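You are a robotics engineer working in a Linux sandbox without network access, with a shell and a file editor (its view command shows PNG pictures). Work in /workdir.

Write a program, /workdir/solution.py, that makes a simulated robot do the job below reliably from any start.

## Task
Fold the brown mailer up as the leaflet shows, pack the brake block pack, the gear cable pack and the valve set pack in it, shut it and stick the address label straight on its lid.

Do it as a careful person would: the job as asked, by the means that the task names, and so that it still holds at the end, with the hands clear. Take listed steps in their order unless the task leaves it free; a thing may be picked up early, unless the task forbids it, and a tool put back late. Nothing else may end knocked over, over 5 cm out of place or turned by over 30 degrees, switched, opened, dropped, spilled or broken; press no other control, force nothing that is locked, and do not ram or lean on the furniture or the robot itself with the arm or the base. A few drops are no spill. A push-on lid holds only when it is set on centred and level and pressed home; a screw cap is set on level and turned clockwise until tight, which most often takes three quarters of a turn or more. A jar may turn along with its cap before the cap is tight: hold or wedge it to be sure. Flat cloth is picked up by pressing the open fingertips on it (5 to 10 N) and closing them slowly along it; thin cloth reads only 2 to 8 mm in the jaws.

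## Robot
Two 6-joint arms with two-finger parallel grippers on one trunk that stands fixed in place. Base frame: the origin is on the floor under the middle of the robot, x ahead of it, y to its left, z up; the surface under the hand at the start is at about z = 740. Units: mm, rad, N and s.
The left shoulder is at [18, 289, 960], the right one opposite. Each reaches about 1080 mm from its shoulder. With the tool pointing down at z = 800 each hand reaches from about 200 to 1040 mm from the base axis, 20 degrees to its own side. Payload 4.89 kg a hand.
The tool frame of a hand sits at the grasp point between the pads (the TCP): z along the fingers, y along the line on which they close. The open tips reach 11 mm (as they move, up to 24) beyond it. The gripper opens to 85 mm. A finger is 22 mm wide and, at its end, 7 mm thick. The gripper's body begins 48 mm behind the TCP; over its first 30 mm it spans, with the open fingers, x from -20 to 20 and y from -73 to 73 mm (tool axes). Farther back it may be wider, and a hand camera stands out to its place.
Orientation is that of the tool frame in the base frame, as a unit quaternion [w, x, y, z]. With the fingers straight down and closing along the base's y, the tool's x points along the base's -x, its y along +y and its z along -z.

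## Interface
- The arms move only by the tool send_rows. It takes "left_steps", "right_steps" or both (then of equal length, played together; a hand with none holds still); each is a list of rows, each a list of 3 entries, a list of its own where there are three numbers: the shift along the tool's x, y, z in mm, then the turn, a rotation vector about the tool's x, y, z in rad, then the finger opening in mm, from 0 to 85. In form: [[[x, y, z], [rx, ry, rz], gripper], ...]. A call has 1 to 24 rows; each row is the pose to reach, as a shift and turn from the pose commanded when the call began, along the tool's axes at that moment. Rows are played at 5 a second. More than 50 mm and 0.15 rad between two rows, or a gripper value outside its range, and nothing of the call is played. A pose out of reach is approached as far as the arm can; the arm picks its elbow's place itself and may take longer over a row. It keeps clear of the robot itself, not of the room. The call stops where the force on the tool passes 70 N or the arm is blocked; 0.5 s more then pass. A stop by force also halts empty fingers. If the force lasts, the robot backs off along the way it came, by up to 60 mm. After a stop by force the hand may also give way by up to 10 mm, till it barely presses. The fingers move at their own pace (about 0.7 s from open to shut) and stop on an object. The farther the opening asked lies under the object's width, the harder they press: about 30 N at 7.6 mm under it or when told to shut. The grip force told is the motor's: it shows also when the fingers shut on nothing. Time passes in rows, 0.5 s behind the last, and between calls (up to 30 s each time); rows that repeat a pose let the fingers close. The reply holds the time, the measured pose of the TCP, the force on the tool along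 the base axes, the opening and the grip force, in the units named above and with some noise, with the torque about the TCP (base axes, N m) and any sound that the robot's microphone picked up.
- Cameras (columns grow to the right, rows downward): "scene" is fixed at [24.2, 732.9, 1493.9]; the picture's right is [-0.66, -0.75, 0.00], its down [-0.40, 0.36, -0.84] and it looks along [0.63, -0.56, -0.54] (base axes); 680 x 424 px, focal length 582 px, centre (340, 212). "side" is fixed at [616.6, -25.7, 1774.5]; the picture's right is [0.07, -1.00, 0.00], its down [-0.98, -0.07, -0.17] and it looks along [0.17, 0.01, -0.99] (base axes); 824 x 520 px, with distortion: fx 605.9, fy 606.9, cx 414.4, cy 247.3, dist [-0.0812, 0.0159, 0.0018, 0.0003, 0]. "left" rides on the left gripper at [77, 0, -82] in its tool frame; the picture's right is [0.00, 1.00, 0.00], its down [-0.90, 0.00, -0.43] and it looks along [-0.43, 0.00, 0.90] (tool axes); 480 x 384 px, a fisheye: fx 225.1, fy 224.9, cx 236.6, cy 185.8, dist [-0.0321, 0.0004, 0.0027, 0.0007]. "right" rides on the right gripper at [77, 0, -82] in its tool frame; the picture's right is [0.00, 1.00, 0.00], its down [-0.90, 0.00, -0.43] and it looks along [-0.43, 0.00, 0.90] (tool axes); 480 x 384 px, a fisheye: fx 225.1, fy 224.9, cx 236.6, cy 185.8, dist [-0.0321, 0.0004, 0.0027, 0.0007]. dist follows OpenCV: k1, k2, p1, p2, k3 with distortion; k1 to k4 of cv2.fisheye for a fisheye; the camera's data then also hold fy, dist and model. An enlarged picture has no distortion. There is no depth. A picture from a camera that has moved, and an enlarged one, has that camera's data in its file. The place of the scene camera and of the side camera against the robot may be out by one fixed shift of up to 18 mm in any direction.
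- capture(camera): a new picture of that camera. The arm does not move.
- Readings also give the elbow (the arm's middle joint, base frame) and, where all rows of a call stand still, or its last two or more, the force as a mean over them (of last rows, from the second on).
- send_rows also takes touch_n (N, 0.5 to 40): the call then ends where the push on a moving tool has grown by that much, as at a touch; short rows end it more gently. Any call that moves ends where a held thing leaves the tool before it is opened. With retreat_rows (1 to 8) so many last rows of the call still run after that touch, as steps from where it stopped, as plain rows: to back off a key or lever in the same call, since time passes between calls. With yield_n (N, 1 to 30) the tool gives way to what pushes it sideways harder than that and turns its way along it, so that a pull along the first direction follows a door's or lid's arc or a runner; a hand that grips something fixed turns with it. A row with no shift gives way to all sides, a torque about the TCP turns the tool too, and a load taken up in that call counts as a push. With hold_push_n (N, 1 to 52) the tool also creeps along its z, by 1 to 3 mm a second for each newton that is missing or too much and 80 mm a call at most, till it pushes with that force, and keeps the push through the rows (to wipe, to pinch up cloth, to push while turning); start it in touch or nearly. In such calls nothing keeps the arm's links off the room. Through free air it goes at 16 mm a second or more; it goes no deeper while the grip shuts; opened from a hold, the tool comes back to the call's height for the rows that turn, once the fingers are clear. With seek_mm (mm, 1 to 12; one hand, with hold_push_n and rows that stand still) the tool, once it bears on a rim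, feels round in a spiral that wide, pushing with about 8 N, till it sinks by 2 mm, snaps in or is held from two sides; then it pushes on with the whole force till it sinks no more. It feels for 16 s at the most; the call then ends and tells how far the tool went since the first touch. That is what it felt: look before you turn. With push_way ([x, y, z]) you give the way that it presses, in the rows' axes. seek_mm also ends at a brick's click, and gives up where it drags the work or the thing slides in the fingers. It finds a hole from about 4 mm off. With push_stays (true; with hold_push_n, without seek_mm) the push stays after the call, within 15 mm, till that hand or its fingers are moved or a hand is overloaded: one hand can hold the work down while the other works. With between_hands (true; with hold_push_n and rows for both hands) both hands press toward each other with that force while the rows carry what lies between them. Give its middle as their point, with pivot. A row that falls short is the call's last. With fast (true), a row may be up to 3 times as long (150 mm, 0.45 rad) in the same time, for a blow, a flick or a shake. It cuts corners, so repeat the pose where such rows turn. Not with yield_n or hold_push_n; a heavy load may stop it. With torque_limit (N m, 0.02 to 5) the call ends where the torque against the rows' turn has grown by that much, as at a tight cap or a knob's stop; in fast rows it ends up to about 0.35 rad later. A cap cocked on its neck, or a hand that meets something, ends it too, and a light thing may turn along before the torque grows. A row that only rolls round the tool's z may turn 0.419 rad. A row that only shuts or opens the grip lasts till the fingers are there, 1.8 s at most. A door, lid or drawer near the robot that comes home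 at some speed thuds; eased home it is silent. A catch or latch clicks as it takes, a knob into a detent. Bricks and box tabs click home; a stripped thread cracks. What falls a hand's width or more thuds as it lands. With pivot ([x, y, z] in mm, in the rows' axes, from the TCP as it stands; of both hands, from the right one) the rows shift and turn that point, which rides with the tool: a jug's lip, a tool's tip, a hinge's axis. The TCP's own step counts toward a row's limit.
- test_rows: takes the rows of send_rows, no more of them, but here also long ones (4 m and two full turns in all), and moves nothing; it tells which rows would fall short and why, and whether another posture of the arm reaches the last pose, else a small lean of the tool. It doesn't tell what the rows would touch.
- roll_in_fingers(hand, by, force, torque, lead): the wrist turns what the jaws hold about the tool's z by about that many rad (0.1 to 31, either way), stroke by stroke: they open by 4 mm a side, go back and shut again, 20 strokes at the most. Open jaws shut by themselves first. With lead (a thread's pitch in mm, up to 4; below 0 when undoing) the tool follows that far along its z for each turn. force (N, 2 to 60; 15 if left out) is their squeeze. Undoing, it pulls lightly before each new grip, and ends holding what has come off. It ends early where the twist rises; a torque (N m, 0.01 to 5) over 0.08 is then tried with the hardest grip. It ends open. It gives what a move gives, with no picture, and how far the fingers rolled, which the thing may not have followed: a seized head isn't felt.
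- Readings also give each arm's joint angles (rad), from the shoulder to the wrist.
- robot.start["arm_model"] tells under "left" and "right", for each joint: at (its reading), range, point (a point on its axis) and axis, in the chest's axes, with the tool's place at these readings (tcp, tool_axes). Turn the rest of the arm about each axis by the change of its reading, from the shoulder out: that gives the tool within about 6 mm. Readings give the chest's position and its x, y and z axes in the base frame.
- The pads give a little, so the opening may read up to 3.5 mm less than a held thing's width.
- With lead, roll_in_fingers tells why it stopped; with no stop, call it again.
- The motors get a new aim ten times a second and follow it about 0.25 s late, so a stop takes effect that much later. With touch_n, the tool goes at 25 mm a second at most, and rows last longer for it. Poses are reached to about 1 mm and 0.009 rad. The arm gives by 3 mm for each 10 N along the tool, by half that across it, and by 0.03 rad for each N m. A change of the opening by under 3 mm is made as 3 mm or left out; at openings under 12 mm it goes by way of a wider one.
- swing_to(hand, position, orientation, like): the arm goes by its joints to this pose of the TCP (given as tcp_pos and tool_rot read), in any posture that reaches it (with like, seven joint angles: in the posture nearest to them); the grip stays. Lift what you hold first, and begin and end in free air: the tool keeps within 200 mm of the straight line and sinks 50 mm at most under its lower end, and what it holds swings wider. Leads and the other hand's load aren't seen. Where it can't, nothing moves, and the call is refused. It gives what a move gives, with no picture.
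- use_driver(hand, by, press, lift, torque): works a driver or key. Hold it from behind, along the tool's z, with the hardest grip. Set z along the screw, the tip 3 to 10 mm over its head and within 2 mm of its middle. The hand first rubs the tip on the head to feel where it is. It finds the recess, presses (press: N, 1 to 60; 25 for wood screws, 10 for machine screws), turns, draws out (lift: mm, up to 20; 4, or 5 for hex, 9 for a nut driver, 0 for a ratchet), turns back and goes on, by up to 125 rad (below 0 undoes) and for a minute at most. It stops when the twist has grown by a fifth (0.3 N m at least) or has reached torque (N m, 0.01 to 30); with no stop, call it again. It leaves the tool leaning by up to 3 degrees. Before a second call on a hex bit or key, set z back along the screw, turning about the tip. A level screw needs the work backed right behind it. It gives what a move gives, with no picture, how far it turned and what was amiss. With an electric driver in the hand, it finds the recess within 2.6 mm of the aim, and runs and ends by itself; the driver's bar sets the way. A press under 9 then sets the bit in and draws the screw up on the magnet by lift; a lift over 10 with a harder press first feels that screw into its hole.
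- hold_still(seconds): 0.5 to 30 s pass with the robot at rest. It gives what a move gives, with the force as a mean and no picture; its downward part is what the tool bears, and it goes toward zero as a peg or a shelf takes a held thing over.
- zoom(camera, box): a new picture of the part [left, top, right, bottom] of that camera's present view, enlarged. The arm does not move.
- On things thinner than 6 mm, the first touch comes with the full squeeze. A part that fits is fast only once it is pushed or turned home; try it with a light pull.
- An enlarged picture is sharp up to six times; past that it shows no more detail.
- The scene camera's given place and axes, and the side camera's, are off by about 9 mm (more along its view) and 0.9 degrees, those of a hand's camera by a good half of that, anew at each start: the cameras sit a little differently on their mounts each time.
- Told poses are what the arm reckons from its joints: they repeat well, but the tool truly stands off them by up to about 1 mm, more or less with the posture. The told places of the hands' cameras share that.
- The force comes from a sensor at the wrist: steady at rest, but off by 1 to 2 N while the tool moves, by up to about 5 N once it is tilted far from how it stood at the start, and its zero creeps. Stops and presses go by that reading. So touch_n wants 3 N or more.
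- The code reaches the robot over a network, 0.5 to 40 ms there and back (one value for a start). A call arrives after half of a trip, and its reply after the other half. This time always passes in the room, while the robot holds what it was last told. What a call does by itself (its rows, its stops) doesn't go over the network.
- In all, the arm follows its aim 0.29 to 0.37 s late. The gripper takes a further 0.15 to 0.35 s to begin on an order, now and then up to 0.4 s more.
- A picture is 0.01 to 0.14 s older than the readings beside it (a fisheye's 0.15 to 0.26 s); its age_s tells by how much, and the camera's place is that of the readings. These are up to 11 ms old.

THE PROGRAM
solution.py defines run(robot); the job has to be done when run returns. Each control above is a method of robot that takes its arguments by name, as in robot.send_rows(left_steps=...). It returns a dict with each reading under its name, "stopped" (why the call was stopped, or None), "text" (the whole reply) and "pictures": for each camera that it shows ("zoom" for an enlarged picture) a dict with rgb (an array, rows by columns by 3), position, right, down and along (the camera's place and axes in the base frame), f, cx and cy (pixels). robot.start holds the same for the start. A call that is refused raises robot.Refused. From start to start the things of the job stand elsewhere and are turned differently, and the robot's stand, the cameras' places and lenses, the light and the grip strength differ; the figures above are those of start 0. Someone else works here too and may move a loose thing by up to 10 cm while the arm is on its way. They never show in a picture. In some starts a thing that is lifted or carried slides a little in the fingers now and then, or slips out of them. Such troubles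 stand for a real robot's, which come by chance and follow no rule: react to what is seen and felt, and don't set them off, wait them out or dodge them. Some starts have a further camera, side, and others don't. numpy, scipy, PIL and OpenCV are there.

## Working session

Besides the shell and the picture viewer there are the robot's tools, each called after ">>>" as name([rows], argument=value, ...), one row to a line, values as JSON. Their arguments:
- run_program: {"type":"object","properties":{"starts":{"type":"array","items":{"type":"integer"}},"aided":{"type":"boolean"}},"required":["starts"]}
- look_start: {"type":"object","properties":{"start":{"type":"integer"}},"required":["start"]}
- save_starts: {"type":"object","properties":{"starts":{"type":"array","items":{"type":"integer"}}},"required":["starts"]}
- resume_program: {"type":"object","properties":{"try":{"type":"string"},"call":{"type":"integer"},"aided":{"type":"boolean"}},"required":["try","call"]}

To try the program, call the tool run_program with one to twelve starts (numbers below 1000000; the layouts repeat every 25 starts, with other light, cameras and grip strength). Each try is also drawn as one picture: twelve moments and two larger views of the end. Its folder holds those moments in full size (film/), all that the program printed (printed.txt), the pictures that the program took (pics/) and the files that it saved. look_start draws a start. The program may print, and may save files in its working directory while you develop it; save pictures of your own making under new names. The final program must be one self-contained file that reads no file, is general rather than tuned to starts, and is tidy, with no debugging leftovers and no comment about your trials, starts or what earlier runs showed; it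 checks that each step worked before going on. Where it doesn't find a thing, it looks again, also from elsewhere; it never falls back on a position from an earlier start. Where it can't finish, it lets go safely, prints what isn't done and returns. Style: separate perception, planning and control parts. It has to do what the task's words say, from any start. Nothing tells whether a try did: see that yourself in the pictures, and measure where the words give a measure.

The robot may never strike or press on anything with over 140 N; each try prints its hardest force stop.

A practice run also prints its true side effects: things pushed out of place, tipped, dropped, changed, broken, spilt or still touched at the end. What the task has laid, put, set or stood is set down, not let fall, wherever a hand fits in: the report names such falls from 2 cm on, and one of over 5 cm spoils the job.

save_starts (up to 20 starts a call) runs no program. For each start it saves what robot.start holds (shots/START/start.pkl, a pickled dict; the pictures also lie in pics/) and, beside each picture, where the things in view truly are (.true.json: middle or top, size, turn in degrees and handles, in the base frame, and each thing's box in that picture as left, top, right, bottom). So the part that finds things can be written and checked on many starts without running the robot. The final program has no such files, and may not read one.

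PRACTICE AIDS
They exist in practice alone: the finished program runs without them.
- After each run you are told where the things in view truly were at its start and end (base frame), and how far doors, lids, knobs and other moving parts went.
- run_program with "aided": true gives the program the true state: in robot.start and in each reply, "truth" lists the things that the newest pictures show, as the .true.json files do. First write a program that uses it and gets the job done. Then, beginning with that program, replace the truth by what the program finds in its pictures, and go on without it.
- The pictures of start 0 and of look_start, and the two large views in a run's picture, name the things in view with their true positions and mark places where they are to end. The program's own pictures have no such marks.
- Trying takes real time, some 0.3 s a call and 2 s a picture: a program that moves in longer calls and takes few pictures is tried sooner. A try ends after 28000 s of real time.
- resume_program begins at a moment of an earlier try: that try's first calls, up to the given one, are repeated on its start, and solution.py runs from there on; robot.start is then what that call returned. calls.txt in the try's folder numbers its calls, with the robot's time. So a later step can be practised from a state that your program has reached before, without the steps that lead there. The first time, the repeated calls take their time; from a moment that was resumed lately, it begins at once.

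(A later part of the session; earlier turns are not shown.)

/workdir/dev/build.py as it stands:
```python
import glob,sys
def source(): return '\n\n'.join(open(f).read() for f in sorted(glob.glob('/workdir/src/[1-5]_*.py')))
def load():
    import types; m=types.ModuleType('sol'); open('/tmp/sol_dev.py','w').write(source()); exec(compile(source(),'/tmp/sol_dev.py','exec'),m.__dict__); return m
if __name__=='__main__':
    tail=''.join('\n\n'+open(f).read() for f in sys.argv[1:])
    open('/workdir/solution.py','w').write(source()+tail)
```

```bash
cd /workdir; cat dev/tail_shadow.py; cat dev/tr.py; ls runs | tail -12; cat runs/082_start31/printed.txt | tail -30
```

```text
# ---- dev only: compare the eyes with the truth, record everything
import hashlib, pickle, time as _time
MODE = globals().get('MODE', 'watch')
TRUTH, RECORD = {}, []
NAMES = {'tuck': 'tuck flap', 'left wing': 'left lid wing', 'right wing': 'right lid wing'}
def SHORT(n): return ''.join(w[0] for w in n.split()) if ' ' in n else n
class Spy:
    def __init__(s, robot):
        s.robot, s.start, s.Refused, s.n, s.t = robot, robot.start, robot.Refused, 0, 0; s.note(robot.start)
    def note(s, r):
        t = r.get('truth') or []
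        for x in (t.get('things', []) if isinstance(t, dict) else t): TRUTH[x['name']] = dict(x, n=s.n)
        s.t = r.get('time_s', s.t)
        if r.get('stopped') and 'as much as was asked' not in r['stopped'] and 'left the tool' not in r['stopped']: print(f'  [{s.n}] STOP', r['stopped'][:90])
        for l in r.get('text', '').split('\n'):
            if 'heard' in l and 'heard: click' not in l: print(f'  [{s.n}]', l[:100])
        return r
    def __getattr__(s, name):
        def call(**k):
            s.n += 1
            return s.note(getattr(s.robot, name)(**k))
        return call
def true_mailer(T=None):
    T = T or TRUTH
    if 'brown mailer' not in T: return None
    t = T['brown mailer']; M = planar(*t['centre'][:2], t['yaw'], TABLE)
    F = {n: T['brown mailer ' + NAMES.get(n, n)]['now'] for n in PANELS if 'brown mailer ' + NAMES.get(n, n) in T}
    if t['tilt'] > 5:
        F['base'] = t['tilt']; M = M @ shift(y=-(54 - 54 * sin_cos(t['tilt'])[1]))
    return M, F
def true_thing(name, T=None):
    t = (T or TRUTH).get(name)
    return None if t is None else planar(*t['centre'][:2], t['yaw'], t['centre'][2] - t['size'][2] / 2)
def pose_error(A, B, sym=360):
    D = inverse(B) @ A
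    return np.array([D[0, 3], D[1, 3], (yaw_of(D) + sym / 2) % sym - sym / 2])
def fmt(e): return '(%.1f %.1f %.1f)' % tuple(e)
_shot = Eyes.shot
def shot(self, camera, picture, balls):
    s = _shot(self, camera, picture, balls)
    s.meta = (camera, {k: v for k, v in picture.items() if k != 'rgb'}, hashlib.sha1(np.ascontiguousarray(picture['rgb']).tobytes()).hexdigest(), balls.astype(np.float32))
    return s
Eyes.shot = shot
def shadow(name):
    real = getattr(Eyes, name)
    def method(self, shots, *args):
        mounts = dict(self.mounts); t0 = _time.process_time()
        got = real(self, shots, *args); dt = _time.process_time() - t0
        RECORD.append(dict(method=name, n=SPY.n, shots=[s.meta for s in shots], mounts=mounts, truth=dict(TRUTH),
                           args=[a.name if isinstance(a, Pack) else a for a in args]))
        extra, bad, want = '', got is None, None
        if name in ('flat_mailer', 'calibrate', 'mailer') and true_mailer():
            M, F = true_mailer(); want = (M, F) if name == 'mailer' else M
            if got is not None:
                e = pose_error(got[0] if name == 'mailer' else got, M); extra = fmt(e)
                bad = max(abs(e[:2])) > (40 if name == 'flat_mailer' else 4) or abs(e[2]) > (12 if name == 'flat_mailer' else 2.5)
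                if name == 'mailer':
                    d = {n: got[1].get(n, 0) - F.get(n, 0) for n in PANELS if n in F or n == 'base'}
                    extra += ' ' + ' '.join(f'{SHORT(n)}={got[1].get(n, 0):.0f}/{F.get(n, 0):.0f}' for n in d if abs(d[n]) > 6)
                    bad |= any(abs(v) > 12 for n, v in d.items() if n in args[2] and args[2][n] > 5)
            if name == 'mailer':
                want = (M, {**args[1][0], 'base': 0, **F}); plain = [g for g in args[1] if not g['base']]
                if len(plain) > 1: extra += ' | true ' + ' '.join(f'{SHORT(n)}={F.get(n, 0):.0f}' for n in plain[0] if plain[0][n] != plain[-1].get(n))
        elif name in ('pack', 'label_on_stand', 'label_near'):
            want = true_thing(args[0].name if name == 'pack' else 'address label')
            if got is not None and want is not None:
                e = pose_error(got, want, 180 if name == 'pack' else 360); extra = fmt(e)
                bad = max(abs(e[:2])) > 6 or abs(e[2]) > 6
            if name == 'pack': extra += ' ' + args[0].name[:4]
        if bad or VERBOSE: print(f'  [{SPY.n}] {"BAD " if bad else ""}{name}', 'NONE' if got is None else '', extra, f'{dt:.0f}s' if dt > 3 else '')
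        return want if bad and MODE == 'fallback' and want is not None else got
    setattr(Eyes, name, method)
VERBOSE = globals().get('VERBOSE', False)
for _n in [n for n in vars(Eyes) if not n.startswith('_') and n not in ('shot', 'search_mailer') and callable(vars(Eyes)[n]) and not isinstance(vars(Eyes)[n], staticmethod)]: shadow(_n)
LOG = []
_send = Rig.send
def send(self, *a):
    try: return _send(self, *a)
    finally:
        import inspect
        tag = '/'.join([f.function for f in inspect.stack(0)[2:6] if f.function not in ('run', 'play', 'action', '<lambda>', 'work', 'move', 'traced', 'g')][:2])
        LOG.append(dict(n=SPY.n, t=SPY.t, tag=tag, truth=dict(TRUTH), stop=self.reading['stopped'], hands={h: (self.measured(h), self.aim[h], self.reading[h + '_contact_force'], self.width(h)) for h in HANDS}))
Rig.send = send
_steps = Job.steps
def steps(self):
    def wrap(name, f):
        def g():
            print(f'[{SPY.n}]', name.split()[0], name.split()[-2][:5], end='; ')
            try: f()
            finally: pickle.dump(RECORD, open('record.pkl', 'wb')); pickle.dump(LOG, open('log.pkl', 'wb'))
        return g
    return [(n, wrap(n, f)) for n, f in _steps(self)]
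Job.steps = steps
_run = run
def run(robot):
    global SPY
    SPY = Spy(robot)
    _run(SPY)
    print(f'[{SPY.n}] t={SPY.t:.0f} end')
"""python3 dev/tr.py run first last hands names...  (names: fw bw lid row rwt ..., or packs/label)"""
import sys; sys.path.insert(0,'/workdir/dev')
from replay import *
d=glob.glob(f'/workdir/runs/{sys.argv[1]}*')[0]; a,b=map(int,sys.argv[2:4]); H=[h for h in S.HANDS if h[0] in sys.argv[4]]; N=sys.argv[5:]
for r in pickle.load(open(d+'/log.pkl','rb')):
    if not a<=r['n']<=b: continue
    M,F=S.true_mailer(r['truth']); F={S.SHORT(k):v for k,v in F.items()}; o=[]
    for h in H:
        T,A,f,w=r['hands'][h]; tip=lambda T:np.round(S.apply(S.inverse(M)@T,(0,0,S.tip_length(w)))).astype(int).tolist()
        o.append(f"{h[0]}{tip(T)}F{np.round(M[:3,:3].T@f).astype(int).tolist()}w{w:.0f}".replace(' ',''))
    for n in N:
        t=[x for k,x in r['truth'].items() if k.startswith(n)] if n in('brake','gear','valve','address') else None
        o.append(f"{n[:3]}={np.round(S.apply(S.inverse(M),t[0]['centre'])).astype(int).tolist()}y{t[0]['yaw']-S.yaw_of(M):.0f}t{t[0]['tilt']:.0f}".replace(' ','') if t else f'{n}={F.get(n,0):.0f}')
    print(r['n'],f"{r['t']:.0f}",r['tag'][:18],*o,np.round([*M[:2,3],S.yaw_of(M)]).astype(int).tolist(),(r['stop'] or '')[:30])
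078_start9
079_start5
080_start5
081_start12
081_start5
081_start9
082_start25
082_start28
082_start31
082_start33
082_start35
082_start36
[0] find the; [36] bring the; [50] fold front; [77] fold back; [107] fold the; [139] fold side; [210] put packs;   [261] BAD pack NONE  valv 
[286] fold the; [326] shut the; Stopped: the mailer does not stay where it is put. Not done: shut the lid, stick the label on.
[367] t=826 end
```

```bash
cd /workdir; sed -n 318,366p src/3_planning.py; python3 dev/tr.py 082_start31 326 367 r lid tuck fw
```

```text
GRIP_DEPTH = 8.5
CARRY_HEIGHT = 30
Slot = namedtuple('Slot', 'x tilt')
# The outer packs go in tilted, so that the hand leans clear of the side walls. The fingers
# find no room beside the middle one, which is let go just above its neighbours.
SLOTS = dict(zip(PACKS, (Slot(-49, -12), Slot(44, 12), Slot(-5, 0))))
SLOT_Y = 6


def pack_grip(pack):
    """The hand's pose in the frame of the pack that it holds."""
    return tool((0, 0, pack.height - GRIP_DEPTH), attitude(OFF_LID + 2, 0, 0), pack.width)


def pack_in_box(pack):
    """The pose at which a pack is let go in the mailer."""
    x, tilt = SLOTS[pack]
    sin = sin_cos(tilt)[0]
    height = CARD + 1 + abs(sin) * pack.width / 2 if tilt else CARD + 21 - (pack.height - GRIP_DEPTH)
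    return shift(x, SLOT_Y, height) @ turn((0, 1, 0), -tilt) @ planar(0, 0, -90)


def above_slot(pack):
    return shift(x=-np.sign(SLOTS[pack].tilt) * 12, z=55) @ pack_in_box(pack)


def grips(pack, frame):
    """The pack's pose as seen from either end, the one with the hand's camera towards the robot first."""
    return sorted((frame, frame @ planar(0, 0, 180)), key=lambda end: end[0, 0] + 0.3 * end[1, 0])


def shoving_poses(pack, frame):
    """Ways to set the shut fingertips on the middle of a pack."""
    top = apply(frame, (0, 0, pack.height))
    return [fingertip(top, DOWN, attitude(lean, towards, camera))
            for lean, towards, camera in ((10, 180, 180), (25, 180, 180), (25, -135, -135), (35, 180, -120),
                                          (35, -90, -90), (35, -135, -60))]


def plan_carry(pack, start):
    """The pack's way, in the mailer's frame: low over the table, round the lid and up over the side wall."""
    lifted = raised(start, CARRY_HEIGHT)
    aside = shift(x=max(0, 260 - start[0, 3])) @ lifted
    return [lifted, aside, pose((260, 0, CARRY_HEIGHT), start[:3, :3]), planar(175, 0, -90, CARRY_HEIGHT),
            planar(165, 0, -90, 78), raised(above_slot(pack), 15)]


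def hand_gap(frame, opening, points):
327 745 hold/shut_lid r[234,-37,190]F[0,0,0]w0 lid=23 tuck=44 fw=90 [651, 42, -90] 
328 749 feel/hold r[234,-37,190]F[0,0,0]w0 lid=23 tuck=44 fw=90 [651, 42, -90] stopped in row 10 (left hand):
329 750 bear_down/hold r[234,-38,190]F[0,0,0]w0 lid=22 tuck=44 fw=90 [651, 42, -90] 
330 751 bear_down/hold r[234,-38,191]F[0,0,0]w0 lid=22 tuck=44 fw=90 [651, 42, -90] 
333 758 shut_lid r[-1,-4,166]F[-1,0,1]w36 lid=27 tuck=48 fw=90 [651, 42, -90] 
334 764 shut_lid r[-1,-23,94]F[0,-3,4]w35 lid=58 tuck=114 fw=90 [651, 42, -90] 
335 769 shut_lid r[-1,-42,48]F[0,1,4]w67 lid=88 tuck=91 fw=89 [651, 42, -90] 
336 774 shut_lid r[-1,-42,133]F[0,0,0]w66 lid=91 tuck=88 fw=89 [651, 42, -90] 
337 775 go_home/shut_lid r[8,-41,155]F[-2,0,-1]w61 lid=91 tuck=88 fw=89 [651, 42, -90] stopped in row 3 (left hand): 
338 779 go_home/shut_lid r[234,-36,190]F[-1,0,0]w0 lid=91 tuck=88 fw=89 [651, 42, -90] 
342 784 slide/seat r[36,-57,77]F[0,0,0]w44 lid=91 tuck=88 fw=89 [651, 42, -90] 
343 786 feel/slide r[35,-57,59]F[0,0,1]w44 lid=91 tuck=88 fw=89 [651, 42, -90] stopped in row 5 (right hand):
344 790 go_home/slide r[235,-37,190]F[0,0,0]w0 lid=91 tuck=88 fw=89 [651, 42, -90] 
348 795 slide/seat r[35,-57,77]F[-1,0,0]w44 lid=91 tuck=88 fw=89 [651, 42, -90] 
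349 797 feel/slide r[35,-57,59]F[0,-1,1]w44 lid=91 tuck=88 fw=89 [651, 42, -90] stopped in row 4 (right hand):
350 800 go_home/slide r[235,-38,190]F[1,1,1]w0 lid=91 tuck=88 fw=89 [651, 42, -90] 
354 806 slide/seat r[36,-57,78]F[0,0,0]w44 lid=91 tuck=88 fw=89 [651, 42, -90] 
355 808 feel/slide r[36,-56,59]F[0,-1,2]w44 lid=91 tuck=88 fw=89 [651, 42, -90] stopped in row 5 (right hand):
356 812 go_home/slide r[235,-36,190]F[0,0,1]w0 lid=91 tuck=88 fw=89 [651, 42, -90] 
360 817 slide/seat r[35,-57,78]F[0,0,0]w44 lid=91 tuck=88 fw=89 [651, 42, -90] 
361 819 feel/slide r[35,-56,59]F[0,0,0]w44 lid=91 tuck=88 fw=89 [651, 42, -90] stopped in row 5 (right hand):
362 823 go_home/slide r[235,-37,191]F[-1,1,1]w0 lid=91 tuck=88 fw=89 [651, 42, -90] 
```

```bash
cd /workdir; cat src/2_perception.py
```

```text
# ======================================================================================
# Perception: from pictures to poses and fold angles
# ======================================================================================
# A thing is first searched for on a grid, by the colours under its points. Then its
# outline is fitted to the edges in the pictures.

Fit = namedtuple('Fit', 'values support')

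CARD_CONTRAST = 0.45
CELL = 4
WHOLE_TABLE = (560, 1100, -700, 700)
ON_TABLE = (30, 30, 0, 0, 0, 15)


class Shot:
    """A white-balanced picture, its camera, and which of its pixels the robot does not hide."""

    def __init__(self, camera, picture, mount, balls):
        self.camera = camera
        self.told = pose(picture['position'], axes(picture['along'], np.array(picture['right'])))
        self.frame = self.told @ mount
        self.focal = np.array([picture['f'], picture.get('fy', picture['f'])])
        self.centre = np.array([picture['cx'], picture['cy']])
        self.fisheye = picture['dist'] if picture.get('model') == 'fisheye' else None
        rgb = np.asarray(picture['rgb'], np.float32)
        self.size = rgb.shape[:2]
        self.seen = self.unhidden(balls)
        self.rgb = self.balanced(rgb)
        self.hue, self.saturation, _ = cv2.split(cv2.cvtColor(cv2.blur(self.rgb, (2, 2)), cv2.COLOR_RGB2HSV))

    def project(self, points, frame=None):
        local = apply(inverse(self.frame if frame is None else frame), points)
        if self.fisheye is None:
            return self.centre + self.focal * local[..., :2] / np.maximum(local[..., 2:], 1)
        radius = np.maximum(np.linalg.norm(local[..., :2], axis=-1, keepdims=True), 1e-9)
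        angle = np.arctan2(radius, local[..., 2:])
        bent = angle * np.polyval([*self.fisheye[::-1], 1], np.minimum(angle, 1.4) ** 2)
        return self.centre + self.focal * local[..., :2] * bent / radius

    def unhidden(self, balls):
        seen = np.ones(self.size, np.uint8)
        if self.fisheye is not None:
            rows, columns = np.indices(self.size)
            seen[np.hypot(columns - self.centre[0], rows - self.centre[1]) > self.focal[0]] = 0
        local = apply(inverse(self.frame), balls[:, :3])
        ring = np.array([(*sin_cos(angle), 0) for angle in range(0, 360, 30)])
        for ball, (x, y, z) in zip(balls, local):
            distance = np.linalg.norm((x, y, z))
            if z > 0 and distance > ball[3] + 15:
                radius = (ball[3] + 3) / np.sqrt(1 - (ball[3] / distance) ** 2)
                rim = radius * ring @ axes(ball[:3] - self.frame[:3, 3], self.frame[:3, 0] + 0.01).T
                cv2.fillPoly(seen, [np.clip(self.project(ball[:3] + rim), -3000, 3000).astype(np.int32)], 0)
        return seen > 0

    def balanced(self, rgb):
        """The picture scaled so that the bright greys, mostly the table, come out as 1."""
        pixels = rgb[self.seen] + 1
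        greys = pixels[pixels.max(axis=1) < 1.35 * pixels.min(axis=1)]
        greys = greys if len(greys) > 500 else pixels
        brightness = greys.sum(axis=1)
        return rgb / np.median(greys[brightness >= np.percentile(brightness, 60)], axis=0)

    @staticmethod
    def sample(image, pixels):
        pixels = pixels.astype(np.float32)
        return cv2.remap(image.astype(np.float32), pixels[..., 0], pixels[..., 1], cv2.INTER_LINEAR)

    def cover(self, solids, frame=None):
        """The pixels that the solids take up."""
        mask = np.zeros(self.size, np.uint8)
        for place, slab in solids:
            low, high = np.clip(self.project(apply(place, slab.rims), frame), -2000, 2000)
            for layer in np.linspace(low, high, int(slab.thickness / 1.5) + 1):
                cv2.fillPoly(mask, [np.rint(layer * 8).astype(np.int32)], 1, shift=3)
        return mask > 0

    def coloured(self, hue, within, saturation):
        return ((np.abs((self.hue - hue + 180) % 360 - 180) < within) & (self.saturation > saturation)
                & (self.rgb.max(axis=2) > 0.08))

    def pack_colour(self, pack):
        return self.coloured(pack.hue, 10, 0.47) if pack.hue < 90 else self.coloured(pack.hue, 18, 0.36)


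class Look(namedtuple('Look', 'shot tone purity vote usable')):
    """A shot as it shows one thing.

    tone is higher on the thing than round it, and so is purity, which shadows leave alone;
    vote is 1 where a pixel looks like the thing, -1 where it does not and 0 where it can't
    be told; usable marks where edges may be sought.
    """


def card_look(shot, wood=np.False_):
    """wood marks pixels as brown as the card, among which no edges are sought."""
    packs = np.any([shot.pack_colour(pack) for pack in PACKS], axis=0).astype(np.uint8)
    usable = shot.seen & ~(cv2.dilate(cv2.morphologyEx(packs, cv2.MORPH_OPEN, np.ones((2, 2))), np.ones((7, 7))) > 0)
    vote = np.where(shot.coloured(32, 16, 0.2), 1.0, -1.0) * usable
    red, _, blue = cv2.split(shot.rgb)
    return Look(shot, red - blue, (red - blue) / (red + 0.05), vote, usable & ~wood)


def pack_look(shot, pack):
    """The tone is the pack's own colour, with grey and the brown of the card taken out."""
    red, green, blue = cv2.split(shot.rgb)
    if pack.hue < 90:
        tone = (green - blue) - 0.5 * (red - blue)
    else:
        tone = blue - red if pack.hue < 300 else (red - green) - (green - blue)
    colour = cv2.morphologyEx(shot.pack_colour(pack).astype(np.uint8), cv2.MORPH_CLOSE, np.ones((5, 5)))
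    for patch in cv2.findContours(colour, cv2.RETR_EXTERNAL, cv2.CHAIN_APPROX_SIMPLE)[0]:
        if cv2.contourArea(patch) > 0.4 * cv2.contourArea(cv2.convexHull(patch)):
            cv2.fillConvexPoly(colour, cv2.convexHull(patch), 1)
    return Look(shot, tone, tone, np.where(colour, 1.0, -1.0) * shot.seen, shot.seen)


def label_look(shot):
    white = shot.rgb.min(axis=2)
    grey = np.ptp(cv2.blur(shot.rgb, (3, 3)), axis=2) < 0.05 + 0.25 * white
    return Look(shot, white, white, np.clip((white - 0.4) * 5, -1, 1) * (shot.seen & grey), shot.seen)


def search(looks, groups, area, yaws):
    """The pose on the table at which the groups (points, weight) get the most votes, and their mean vote."""
    points = np.vstack([group for group, _ in groups])
    weights = np.concatenate([np.full(len(group), weight) / len(group) for group, weight in groups])
    heights = np.round(points[:, 2] / 6) * 6
    pad = int(np.linalg.norm(points[:, :2], axis=1).max() / CELL) + 1
    xs, ys = (np.arange(low - pad * CELL, high + pad * CELL, CELL) for low, high in (area[:2], area[2:]))
    layers = {}
    for height in set(heights):
        grid = np.stack(np.meshgrid(xs, ys, [TABLE + height], indexing='ij'), axis=-1)[:, :, 0]
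        votes = np.array([look.shot.sample(look.vote, look.shot.project(grid)) for look in looks])
        layers[height] = votes.sum(axis=0) / np.maximum(np.abs(votes).sum(axis=0), 1)
    rows, columns = len(xs) - 2 * pad, len(ys) - 2 * pad
    best = (-np.inf, None)
    for yaw in yaws:
        cells = np.rint(apply(planar(0, 0, yaw), points)[:, :2] / CELL).astype(int) + pad
        score = np.zeros((rows, columns), np.float32)
        for (i, j), height, weight in zip(cells, heights, weights):
            score += weight * layers[height][i:i + rows, j:j + columns]
        _, top, _, (j, i) = cv2.minMaxLoc(score)
        if top > best[0]:
            best = (top, planar(xs[i + pad], ys[j + pad], yaw, TABLE))
    return best[1], best[0] / np.abs(weights).sum()


def around(thing, reach=130):
    x, y = thing[:2, 3]
    return x - reach, x + reach, y - reach, y + reach


def grid_on(slab, spacing, inner, outer):
    """Points on a slab's top that lie between two distances outside its outline."""
    low, high = slab.corners.min(axis=0) - max(outer, 0), slab.corners.max(axis=0) + max(outer, 0)
    points = np.array([(x, y, slab.thickness) for x in span(low[0] + 3, high[0] - 3, spacing)
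                       for y in span(low[1] + 3, high[1] - 3, spacing)])
    distance = slab.distance(points)
    return points[(distance > inner) & (distance < outer)]


def outline(shot, solids, frame):
    """Which rim points of the solids lie on their joint outline, with pixels and outward normals."""
    cover = shot.cover(solids, frame)
    indices, pixels, normals, first = [], [], [], 0
    for place, slab in solids:
        rims = shot.project(apply(place, slab.rims), frame)
        ahead = np.roll(rims[0], -1, axis=0) - rims[0]
        normal = ahead[:, ::-1] * (1, -1) / (np.linalg.norm(ahead, axis=1, keepdims=True) + 1e-9)
        normal *= np.sign((normal * (rims[0] - rims[0].mean(axis=0))).sum())
        count = rims.shape[1]
        outer = (((rims[1] - rims[0]) * normal).sum(axis=1) > 0) * count + np.arange(count)
        indices.append(first + outer)
        pixels.append(rims.reshape(-1, 2)[outer])
        normals.append(normal)
        first += 2 * count
    indices, pixels, normals = map(np.concatenate, (indices, pixels, normals))
    across = shot.sample(cover, pixels[:, None] + normals[:, None] * np.array([-3, 1.8, 4])[:, None])
    keep = (across[:, 0] > 0.9) & (across[:, 1:] < 0.3).all(axis=1)
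    return indices[keep], pixels[keep], normals[keep]


def edge_offsets(look, pixels, normals, reach, contrast):
    """How far along each normal the tone drops: NaN where it does not, inf where that can't be seen."""
    if not len(pixels):
        return np.zeros(0)
    steps = np.arange(-reach - 2.5, reach + 2.6, 0.5)
    line = pixels[:, None] + normals[:, None] * steps[:, None]

    def sides(image):
        means = np.lib.stride_tricks.sliding_window_view(look.shot.sample(image, line), 4, axis=1).mean(axis=2)
        return means[:, :-5], means[:, 5:]

    drop, (inside, outside), places = np.subtract(*sides(look.tone)), sides(look.purity), steps[4:-4]
    clear = (drop > 0.015) & (inside - outside > contrast * inside) & (inside > 0.025)
    best = np.clip((drop * clear / (1 + (places / reach) ** 2)).argmax(axis=1), 1, len(places) - 2)
    before, peak, after = (drop[np.arange(len(best)), best + k] for k in (-1, 0, 1))
    offsets = places[best] + np.clip(0.25 * (after - before) / np.maximum(2 * peak - before - after, 1e-6), -0.5, 0.5)
    offsets[~clear[np.arange(len(best)), best]] = np.nan
    alike = np.isnan(offsets) & (look.shot.sample(look.vote, line).min(axis=1) > 0.5)
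    offsets[alike | (look.shot.sample(look.usable, line).min(axis=1) < 0.99)] = np.inf
    return offsets


def fit_outline(looks, model, spread, contrast, reaches=(10, 7, 4, 3)):
    """Fit the values, which start at 0 and may be off by about spread, to the edges in the looks.

    model(values) gives the solids and the cameras' poses. The support is the share of the
    visible outline that ends up on an edge.
    """
    spread = np.array(spread, float)
    values, support = np.zeros(len(spread)), 0.0
    for reach in reaches:
        solids, frames = model(values)
        marks, visible = [], 0
        for look, frame in zip(looks, frames):
            indices, pixels, normals = outline(look.shot, solids, frame)
            offsets = edge_offsets(look, pixels, normals, reach, contrast)
            found = np.isfinite(offsets)
            visible += np.count_nonzero(~np.isinf(offsets))
            marks.append((indices[found], pixels[found] + normals[found] * offsets[found, None], normals[found]))

        def misses(trial):
            trial_solids, trial_frames = model(trial)
            points = solid_points(trial_solids)
            return np.concatenate([((edges - look.shot.project(points[chosen], place)) * across).sum(axis=1)
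                                   for look, place, (chosen, edges, across) in zip(looks, trial_frames, marks)])

        miss = misses(values)
        if len(miss) < 12:
            return Fit(values, 0.0)
        slopes = np.column_stack([(miss - misses(values + 0.01 * step)) * 100 if step.any() else 0 * miss
                                  for step in np.diag(spread)])
        prior, step = values / np.maximum(spread, 1e-9), np.zeros(len(spread))
        for scale in np.geomspace(reach / 2, 0.6, 6):
            weighted = slopes.T / (1 + ((miss - slopes @ step) / scale) ** 2) ** 2
            step = np.linalg.solve(weighted @ slopes + 4 * np.eye(len(spread)), weighted @ miss - 4 * prior)
        values = values + step * spread
        support = np.count_nonzero(np.abs(miss - slopes @ step) < 1.5) / visible
    return Fit(values, support)


def nudge(values):
    """The pose for a shift and a rotation vector (degrees)."""
    return pose(values[:3], cv2.Rodrigues(np.radians(values[3:6]))[0])


def fit_thing(looks, frame, slab, spread, contrast):
    """A slab's pose near the frame, and the support for it."""
    cameras = [look.shot.frame for look in looks]
    fit = fit_outline(looks, lambda values: ([(frame @ nudge(values), slab)], cameras), spread, contrast)
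    return frame @ nudge(fit.values), fit.support


class Eyes:
    """Finds the things in shots. Each method gives None where it does not see its thing."""

    def __init__(self):
        self.mounts = {}
        self.wood = []

    def shot(self, camera, picture, balls):
        return Shot(camera, picture, self.mounts.get(camera, np.eye(4)), balls)

    def calibrate(self, shots, mailer):
        """Learn how the hands' cameras really sit, from several views of the flat mailer."""
        def mounts(values):
            return {hand: nudge(part) for hand, part in zip(HANDS, values[6:].reshape(2, 6))}

        def model(values):
            cameras = [shot.told @ mounts(values)[shot.camera] for shot in shots]
            return mailer_solids(mailer @ nudge(values), {}), cameras

        spread = ON_TABLE + 2 * (8, 8, 8, 1, 1, 1)
        fit = fit_outline([card_look(shot) for shot in shots], model, spread, CARD_CONTRAST, (12, 10, 7, 4, 3, 3))
        if fit.support < 0.75:
            return None
        self.mounts = mounts(fit.values)
        for shot in shots:
            shot.frame = shot.told @ self.mounts[shot.camera]
        return mailer @ nudge(fit.values)

    @staticmethod
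    def search_mailer(looks, folds, area, yaws):
        frames = panel_frames(folds)
        points = np.vstack([apply(frames[name], grid_on(panel.slab, 26, -np.inf, -2))
                            for name, panel in PANELS.items()])
        return search(looks, [(points, 1)], area, yaws)

    def flat_mailer(self, shots):
        """The rough pose of the flat mailer, wherever it lies."""
        sheet = Slab(rectangle(-280, 280, -170, 330), CARD)
        points = grid_on(sheet, 24, -np.inf, 0)
        distance = np.min([panel.slab.distance(points) for panel in PANELS.values()], axis=0)
        groups = [(points[distance < -2], 1), (points[(distance > 10) & (distance < 50)], -0.7)]
        mailer, score = search([card_look(shot) for shot in shots], groups, WHOLE_TABLE, range(0, 360, 4))
        return mailer if score > 0.5 else None

    def mailer(self, shots, near, guesses, loose):
        """The mailer's pose and folds, from the first guess at its folds unless another suits clearly better."""
        before = mailer_solids(near, guesses[0])
        looks = [card_look(shot, shot.cover(self.wood) & ~shot.cover(before)) for shot in shots]
        cameras = [shot.frame for shot in shots]

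        def votes(mailer, folds):
            return sum(look.vote[look.shot.cover(mailer_solids(mailer, folds))].sum() for look in looks)

        def refine(mailer, folds):
            def state(values):
                bent = {name: folds.get(name, 0) + change for name, change in zip(loose, values[6:])}
                bent['base'] = bent['back wall'] if folds.get('base') else 0
                return mailer @ nudge(values), {**folds, **bent}

            fit = fit_outline(looks, lambda values: (mailer_solids(*state(values)), cameras),
                              ON_TABLE + tuple(loose.values()), CARD_CONTRAST)
            return fit.support, *state(fit.values)

        def likeliest(starts):
            fits = [refine(start, folds) for start, folds in zip(starts, guesses)]
            return fits[np.argmax([votes(*fit[1:]) + 150 * (fit is fits[0]) for fit in fits])]

        best = likeliest([near] * len(guesses))
        if best[0] < 0.75:
            yaws = yaw_of(near) + np.arange(-45, 46, 3)
            farther = likeliest(self.search_mailer(looks, folds, around(near), yaws)[0] for folds in guesses)
            best = max(best, farther, key=lambda fit: votes(*fit[1:]))
        return best[1:] if best[0] > 0.6 else None

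    def pack(self, shots, pack, area=WHOLE_TABLE, floor=0.0):
        looks = [pack_look(shot, pack) for shot in shots]
        top, ring = (grid_on(pack.slab, *rule) + (0, 0, floor) for rule in ((9, -np.inf, -2), (14, 6, 20)))
        frame, score = search(looks, [(top, 2), (ring, -1)], area, range(0, 180, 6))
        if score < 0.3:
            return None
        frame, support = fit_thing(looks, raised(frame, floor), pack.slab, ON_TABLE, 0.5)
        return frame if support > 0.4 else None

    def label_on_stand(self, shots, near=None):
        """The white label over the dark foot of its stand, which lies towards the label's top."""
        looks = [label_look(shot) for shot in shots]
        place, foot = STAND_FOOT
        lift = (0, 0, LABEL_HEIGHT)
        dark, ring = (apply(place, grid_on(foot, *rule)) + lift for rule in ((8, -np.inf, -2), (20, 25, 50)))
        white = grid_on(LABEL, 8, -np.inf, -2) + lift
        if near is None:
            near = raised(search(looks, [(dark, -1), (ring, 0.7)], WHOLE_TABLE, range(0, 180, 30))[0], LABEL_HEIGHT)
        stand = near @ place
        look = max(looks, key=lambda look: np.count_nonzero(look.shot.cover([(stand, foot)]) & look.usable))

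        def turned(yaw):
            camera = apply(inverse(planar(*stand[:2, 3], yaw, TABLE) @ shift(y=-place[1, 3])), look.shot.frame[:3, 3])
            through = dark + (camera - dark) * (LABEL_HEIGHT - dark[:, 2:]) / (camera[2] - dark[:, 2:])
            groups = [(white, 1), (dark[LABEL.distance(through) > 2], -1), (ring, 0.5)]
            return search([look], groups, around(stand, 70), [yaw])

        frame, score = max(map(turned, range(0, 360, 6)), key=lambda option: option[1])
        # The print has edges too, so the fit is begun from several places.
        fits = [fit_thing([look], frame @ shift(0, y, LABEL_HEIGHT), LABEL, ON_TABLE, 0.3) for y in (0, -8, 8)]
        frame, support = max(fits, key=lambda fit: fit[1])
        return frame if score > 0.55 and support > 0.25 else None

    def label_near(self, shots, frame, spread):
        frame, support = fit_thing([label_look(shot) for shot in shots], frame, LABEL, spread, 0.2)
        return frame if support > 0.5 else None
```

```bash
cd /workdir; cat dev/replay.py; cat dev/t7.py; cat dev/t8.py
```

```text
"""Replay recorded perception calls offline."""
import sys,glob,pickle,hashlib,time; sys.path.insert(0,'/workdir/dev')
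import build,numpy as np,cv2
np.set_printoptions(precision=2,suppress=True,linewidth=200)
S=build.load()
src=open('/workdir/dev/tail_shadow.py').read()
exec("TRUTH={}\nNAMES = {'tuck': 'tuck flap', 'left wing': 'left lid wing', 'right wing': 'right lid wing'}\ndef SHORT(n): return ''.join(w[0] for w in n.split()) if ' ' in n else n\n"+src[src.index('def true_mailer'):src.index('_shot = Eyes.shot')],S.__dict__)
PACK={p.name:p for p in S.PACKS}
class Run:
    def __init__(s,name):
        s.dir=glob.glob(f'/workdir/runs/{name}*')[0]; s.R=pickle.load(open(s.dir+'/record.pkl','rb')); s.pics={}
        for f in glob.glob(s.dir+'/pics/*.png'):
            im=np.ascontiguousarray(cv2.imread(f)[...,::-1]); s.pics[hashlib.sha1(im.tobytes()).hexdigest()]=im
    def eyes(s,r):
        e=S.Eyes(); e.mounts=dict(r['mounts'])
        import json; x=min((590,640,690),key=lambda v:abs(v-json.load(open('/workdir/dev/layouts.json'))[str(int(s.dir.split('start')[-1])%25)]['edge'][1]))
        e.wood=S.table_face(S.planar(x,0,-90,740)); return e
    def shots(s,r,e=None):
        e=e or s.eyes(r); return [e.shot(c,dict(m,rgb=s.pics[h]),b.astype(float)) for c,m,h,b in r['shots'] if h in s.pics]
    def args(s,r):
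        A=[PACK.get(a,a) if isinstance(a,str) else a for a in r['args']]
        if r['method']=='mailer':
            last=[g for g in A[1] if not g['base']][-1]; A[2]={**dict.fromkeys(S.springy(last),4),**{k:v for k,v in A[2].items() if v>5}}
            if last.get('right outer wall',0)>80: A[1]=[{**g,'front wall':89,'back wall':89} for g in A[1]]
        return A
    def get(s,n,method=None): return [r for r in s.R if r['n']==n and method in(None,r['method'])][0]
def picture(shot,layers=(),k=1,vote=None):
    im=np.clip(shot.rgb[...,::-1]*190,0,255); im[~shot.seen]=im[~shot.seen]*.6+(70,0,0)
    if vote is not None: im[vote>0]=im[vote>0]*.6+(0,90,0)
    im=cv2.resize(im.astype(np.uint8),None,fx=k,fy=k,interpolation=cv2.INTER_CUBIC)
    for solids,col in layers:
        for F,sl in solids:
            P=(np.clip(shot.project(S.apply(F,sl.rims[1])),-2000,2000)+.5)*k-.5; cv2.polylines(im,[np.rint(P*8).astype(np.int32)],True,col,1,cv2.LINE_AA,3)
    return im
def sheet(ims,cols=3,name='t'):
    H=max(i.shape[0] for i in ims); W=max(i.shape[1] for i in ims); ims=[cv2.copyMakeBorder(i,0,H-i.shape[0],0,W-i.shape[1],0) for i in ims]
    while len(ims)%cols: ims.append(0*ims[0])
    cv2.imwrite(f'/workdir/pics/{name}.png',np.vstack([np.hstack(ims[i:i+cols]) for i in range(0,len(ims),cols)]))
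def show(run,n,method=None,k=1,which=None):
    r=[r for r in run.R if r['n']==n and method in(None,r['method'])][-1]; e=run.eyes(r); sh=run.shots(r,e); a=run.args(r); got=getattr(e,r['method'])(sh,*a); T=r['truth']; m=r['method']
    if m=='mailer': L=[(S.mailer_solids(*S.true_mailer(T)),(0,255,0))]+([(S.mailer_solids(*got),(0,0,255))] if got else []); V=lambda s:None
    elif m=='pack': L=[([(S.true_thing(a[0].name,T),a[0].slab)],(0,255,0))]+([([(got,a[0].slab)],(0,0,255))] if got is not None else []); V=lambda s:None
    else: L=[([(S.true_thing('address label',T),S.LABEL)],(0,255,0))]+([([(got,S.LABEL)],(0,0,255))] if got is not None else []); V=lambda s:None
    return [picture(s,L,k,V(s)) for i,s in enumerate(sh) if which is None or i in which]
import sys; sys.path.insert(0,'/workdir/dev')
from replay import *
def marks(run,n,k=3,which=0,box=None):
    r=run.get(n,'mailer'); e=run.eyes(r); sh=run.shots(r,e)[which]; near,G,loose=run.args(r); look=S.card_look(sh,sh.cover(e.wood)&~sh.cover(S.mailer_solids(near,G[0])))
    M,F=S.true_mailer(r['truth']); print(n,{S.SHORT(a):round(b) for a,b in G[0].items()},S.pose_error(near,M))
    sol=S.mailer_solids(M,F); i,px,nm=S.outline(sh,sol,sh.frame); off=S.edge_offsets(look,px,nm,4,S.CARD_CONTRAST)
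    im=picture(sh,(),k)
    for p,q,o in zip(px,nm,off):
        c=(255,0,0) if np.isinf(o) else (0,0,255) if np.isnan(o) else (0,255,0) if abs(o)<1.5 else (0,255,255)
        cv2.circle(im,tuple(np.rint((p+(q*o if np.isfinite(o) else 0)+.5)*k).astype(int).tolist()),2,c,-1)
    print(' nan',np.isnan(off).sum(),'inf',np.isinf(off).sum(),'ok',(np.abs(off)<1.5).sum(),'of',len(off))
    fit=S.fit_outline([look],lambda v:(S.mailer_solids(near@S.nudge(v),G[0]),[sh.frame]),S.ON_TABLE,S.CARD_CONTRAST); print(' rigid',fit.support,fit.values)
    c=np.rint(px.mean(0)*k).astype(int); x=np.clip(c[0]-340,0,im.shape[1]-680); y=c[1]-270
    return im[y:y+540,x:x+680]
if __name__=='__main__': sheet([marks(Run(a.split(':')[0]),int(a.split(':')[1]),which=int((a.split(':')+['0'])[2])) for a in sys.argv[1:]],2)
"""Replay all recorded calls of some methods; list the misses."""
import sys; sys.path.insert(0,'/workdir/dev')
from replay import *
import os; exec(os.environ.get("X",""),S.__dict__)
methods=sys.argv[1].split(',')
for name in sys.argv[2:]:
  for d in sorted(glob.glob(f'/workdir/runs/{name}*')):
    try: run=Run(d.split('/')[-1])
    except Exception as x: continue
    out=[]; E=[]
    for r in run.R:
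        m=r['method']
        if m not in methods: continue
        e=run.eyes(r); sh=run.shots(r,e); a=run.args(r)
        if len(sh)<len(r['shots']) and not sh: continue
        got=getattr(e,m)(sh,*a); T=r['truth']
        if got is None: out.append(f"{r['n']}:{m[:7]}{a[0].name[:3] if m=='pack' else ''} NONE"); continue
        if m=='mailer':
            M,F=S.true_mailer(T); er=S.pose_error(got[0],M); df={S.SHORT(n):(round(got[1].get(n,0)),round(F.get(n,0))) for n in a[2] if abs(got[1].get(n,0)-F.get(n,0))>12 and a[2][n]>5}
            if max(abs(er[:2]))>4 or abs(er[2])>2 or df: out.append(f"{r['n']}:{S.fmt(er)}{df}")
        else:
            er=S.pose_error(got,S.true_thing(a[0].name if m=='pack' else 'address label',T),180 if m=='pack' else 360)
            if max(abs(er[:2]))>5 or abs(er[2])>5: out.append(f"{r['n']}:{m[:7]}{a[0].name[:3] if m=='pack' else ''}{S.fmt(er)}")
        E.append(er)
    print(d.split('/')[-1],len(E),np.abs(E).mean(0) if E else '',out,flush=True)
```

```bash
cd /workdir; cat src/1_geometry.py | sed -n 95,288p
```

```text
def axes(z, x):
    """The rotation with this z axis whose x axis is nearest to x."""
    z = unit(z)
    x = unit(x - z * (z @ x))
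    return np.column_stack([x, np.cross(z, x), z])


def rectangle(left, right, near, far):
    return [(left, near), (right, near), (right, far), (left, far)]


class Slab:
    """A flat solid: a convex, counter-clockwise outline from z = 0 to its thickness."""

    def __init__(self, corners, thickness):
        self.corners = np.array(corners, float)
        self.thickness = thickness
        self.sides = np.roll(self.corners, -1, axis=0) - self.corners
        rim = np.vstack([np.linspace(corner, corner + side, int(np.linalg.norm(side) / 5) + 1, endpoint=False)
                         for corner, side in zip(self.corners, self.sides)])
        self.rims = np.stack([np.column_stack([rim, np.full(len(rim), z)]) for z in (0, thickness)])

    def distance(self, points):
        """How far points lie outside the outline, seen along z; below zero inside it."""
        offsets = np.asarray(points, float)[..., None, :2] - self.corners
        parts = np.clip((offsets * self.sides).sum(-1) / (self.sides ** 2).sum(-1), 0, 1)
        distance = np.linalg.norm(offsets - parts[..., None] * self.sides, axis=-1).min(-1)
        inside = (self.sides[:, 0] * offsets[..., 1] >= self.sides[:, 1] * offsets[..., 0]).all(-1)
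        return np.where(inside, -distance, distance)


def block(length, width, height):
    return Slab(rectangle(-length / 2, length / 2, -width / 2, width / 2), height)


CARD = 3.0
Panel = namedtuple('Panel', 'parent hinge axis slab')


def lay_out_panels():
    """The panels of the flat mailer, each after its parent. The base may rock on its back crease."""
    def panel(parent, hinge, axis, corners):
        return Panel(parent, (*hinge, CARD / 2), axis, Slab(corners, CARD))

    panels = {
        'base': panel(None, (0, 54), (-1, 0, 0), rectangle(-93.4, 93.4, -54, 54)),
        'front wall': panel('base', (0, -54), (-1, 0, 0), rectangle(-91, 91, -113, -54)),
        'back wall': panel('base', (0, 54), (1, 0, 0), rectangle(-91, 91, 54, 112.8)),
        'lid': panel('back wall', (0, 112.8), (1, 0, 0), rectangle(-83, 83, 112.8, 217.5)),
        'tuck': panel('lid', (0, 217.5), (1, 0, 0), [(-77.8, 217.5), (77.8, 217.5), (77.8, 250), (72, 264),
                                                     (58, 270.3), (-58, 270.3), (-72, 264), (-77.8, 250)]),
    }
    ear = [(90, 57.5), (140, 57.5), (140, 95.5), (116, 109), (90, 111.5)]
    right_half = (
        ('back ear', 'back wall', 90, ear),
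        ('front ear', 'front wall', 90, [(x, -y) for x, y in reversed(ear)]),
        ('outer wall', 'base', 93.4, rectangle(93.4, 152.3, -55.5, 55.5)),
        ('wall top', 'outer wall', 152.3, rectangle(152.3, 159.1, -51.5, 51.5)),
        ('inner wall', 'wall top', 159.1, [(159.1, -51.5), (216.8, -48.3), (216.8, 48.3), (159.1, 51.5)]),
        ('wing', 'lid', 82.2, [(82.2, 115), (97, 118.5), (109, 127), (120, 140), (132.3, 161), (132.3, 194),
                               (82.2, 211)]),
    )
    for (side, sign), (name, parent, crease, corners) in product((('right', 1), ('left', -1)), right_half):
        parent = parent if parent in panels else f'{side} {parent}'
        corners = [(sign * x, y) for x, y in corners][::sign]
        panels[f'{side} {name}'] = panel(parent, (sign * crease, 0), (0, -sign, 0), corners)
    return panels


PANELS = lay_out_panels()


def panel_frames(folds):
    """For each panel, the pose that takes it from the flat mailer to the folded one."""
    frames = {None: np.eye(4)}
    for name, panel in PANELS.items():
        frames[name] = frames[panel.parent] @ turn(panel.axis, folds.get(name, 0), panel.hinge)
    return frames


def springy(folds):
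    """The creases that have been bent, or stand up, and that no closed side wall holds."""
    bent = {name for name, angle in folds.items() if abs(angle) > 10 and name != 'base'}
    bent |= {'lid'} if 'back wall' in bent else set()
    closed = [side for side in HANDS if folds.get(f'{side} outer wall', 0) > 80]
    held = {name for name in bent for side in closed if name.startswith(side) and 'wing' not in name}
    return sorted(bent - held - ({'front wall', 'back wall'} if closed else set()))


def mailer_solids(mailer, folds):
    frames = panel_frames(folds)
    return [(mailer @ frames[name], panel.slab) for name, panel in PANELS.items()]


def solid_points(solids):
    return np.vstack([apply(frame, slab.rims.reshape(-1, 3)) for frame, slab in solids])


class Pack(namedtuple('Pack', 'name length width height hue')):
    """A pack's frame lies on the table under its middle, with x along its length."""

    @property
    def slab(self):
        return block(self.length, self.width, self.height)


PACKS = (Pack('brake block pack', 78, 42, 18, hue=350),
         Pack('gear cable pack', 75, 52, 16, hue=222),
         Pack('valve set pack', 60, 36, 17, hue=50))

# The label's frame lies in its middle, with y towards the top of its print. On its stand,
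# the lower end of the label is free.
LABEL = block(50, 76, 0.1)
LABEL_HEIGHT = 60.0
STAND_FOOT = (shift(y=32, z=-LABEL_HEIGHT), block(80, 100, 20))


def table_face(edge):
    """The front face of the table's top, as solids, from a frame on its edge."""
    return [(edge @ shift(z=-28), block(1000, 4, 28))]


def tip_length(opening):
    """How far the fingertips stand out beyond the tool's origin."""
    return float(np.interp(opening, [0, 20, 40, 60, 85], [24, 23.6, 21.8, 18.5, 11]))


def finger_points(opening, finger):
    """Points along the edges of one finger (+1 or -1 along the tool's y), in the tool's frame."""
    pad = [(x, y, z) for x in (-11, 11) for y in (0, 7) for z in (0, -37.5)]
    link = [(x, y, z) for x in (-7.5, 7.5) for y, z in ((6, -6.5), (11, -6.5), (13, -12), (13, -42))]
    points = np.vstack([np.linspace(a, b, 24) for part in (pad, link) for a, b in combinations(part, 2)])
    return (points + (0, opening / 2, tip_length(opening))) * (1, finger, 1)


def hand_balls(opening):
    """Balls (x, y, z, radius) that cover a hand, in the tool's frame."""
    half, tip = opening / 2, tip_length(opening)
    finger = [(half + 5, tip - depth, 13) for depth in (6, 18, 30)]
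    finger += [(half + 9, tip - 46, 20), (half + 24, tip - 48, 18), (half / 2 + 38, tip / 2 - 50, 18),
               (half / 4 + 55, -65 - half / 2, 19), (half / 2 + 10, -52, 24), (26, -82, 29)]
    balls = [(0, sign * y, z, radius) for y, z, radius in finger for sign in (1, -1)]
    balls += [(0, 0, z, 44) for z in (-120, -150, -180)] + [(-40, 0, -105, 30), (84, 0, -102, 28)]
    return np.array(balls, float)


class Arm:
    """The kinematics of one arm, from the model that the robot tells."""

    MOVING = [0, 1, 3, 4, 5, 6]

    def __init__(self, start, hand):
        model = start['arm_model'][hand]
        chest = pose(start['chest position'], np.array(start['chest axes']).T)
        self.zero = np.array(model['at'])[self.MOVING]
        self.limits = np.array(model['range'])[self.MOVING]
        self.points = apply(chest, np.array(model['point'])[self.MOVING])
        self.axes = np.array([unit(chest[:3, :3] @ model['axis'][joint]) for joint in self.MOVING])
        tool_axes = np.array(model['tool_axes'])
        self.tool = chest @ pose(model['tcp'], axes(tool_axes[2], tool_axes[0]))

    def chain(self, joints):
        """The joints' points and axes, and the tool's pose."""
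        frame, points, directions = np.eye(4), [], []
        for point, axis, angle in zip(self.points, self.axes, np.degrees(joints - self.zero)):
            frame = frame @ turn(axis, angle, point)
            points.append(apply(frame, point))
            directions.append(frame[:3, :3] @ axis)
        return np.array(points), np.array(directions), frame @ self.tool

    def solve(self, target, joints):
        """The joint angles near the given ones that put the tool at the target, or None."""
        for _ in range(40):
            points, directions, tool = self.chain(joints)
            error = np.concatenate([(target[:3, 3] - tool[:3, 3]) / 300, tool[:3, :3] @ twist(tool, target)])
            if np.abs(error).max() < 1e-3:
                within = (joints > self.limits[:, 0] + 0.03) & (joints < self.limits[:, 1] - 0.03)
                return joints if within.all() else None
            jacobian = np.vstack([np.cross(directions, tool[:3, 3] - points).T / 300, directions.T])
            step = jacobian.T @ np.linalg.solve(jacobian @ jacobian.T + 1e-4 * np.eye(6), error)
            joints = joints + step * min(1, 0.3 / np.abs(step).max())
        return None

    def balls(self, joints):
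        """Balls (x, y, z, radius) that cover the arm down to the hand."""
        points, directions, tool = self.chain(joints)
        _, shoulder, elbow, wrist_1, wrist_2, wrist_3 = points
        across = directions[2] * np.sign((wrist_2 - wrist_1) @ directions[2])
        onward = unit(wrist_3 - wrist_2)
        links = ((shoulder, elbow + 130 * across, 60), (elbow + 150 * across, elbow - 25 * across, 62),
                 (elbow, wrist_1, 46), (wrist_1 - 35 * across, wrist_2 + 10 * across, 46),
                 (wrist_2 - 25 * onward, wrist_3 + 10 * onward, 46),
                 (wrist_3 - 25 * tool[:3, 2], apply(tool, (0, 0, -200)), 46))
        return np.vstack([np.linspace((*a, radius), (*b, radius), 10) for a, b, radius in links])
```

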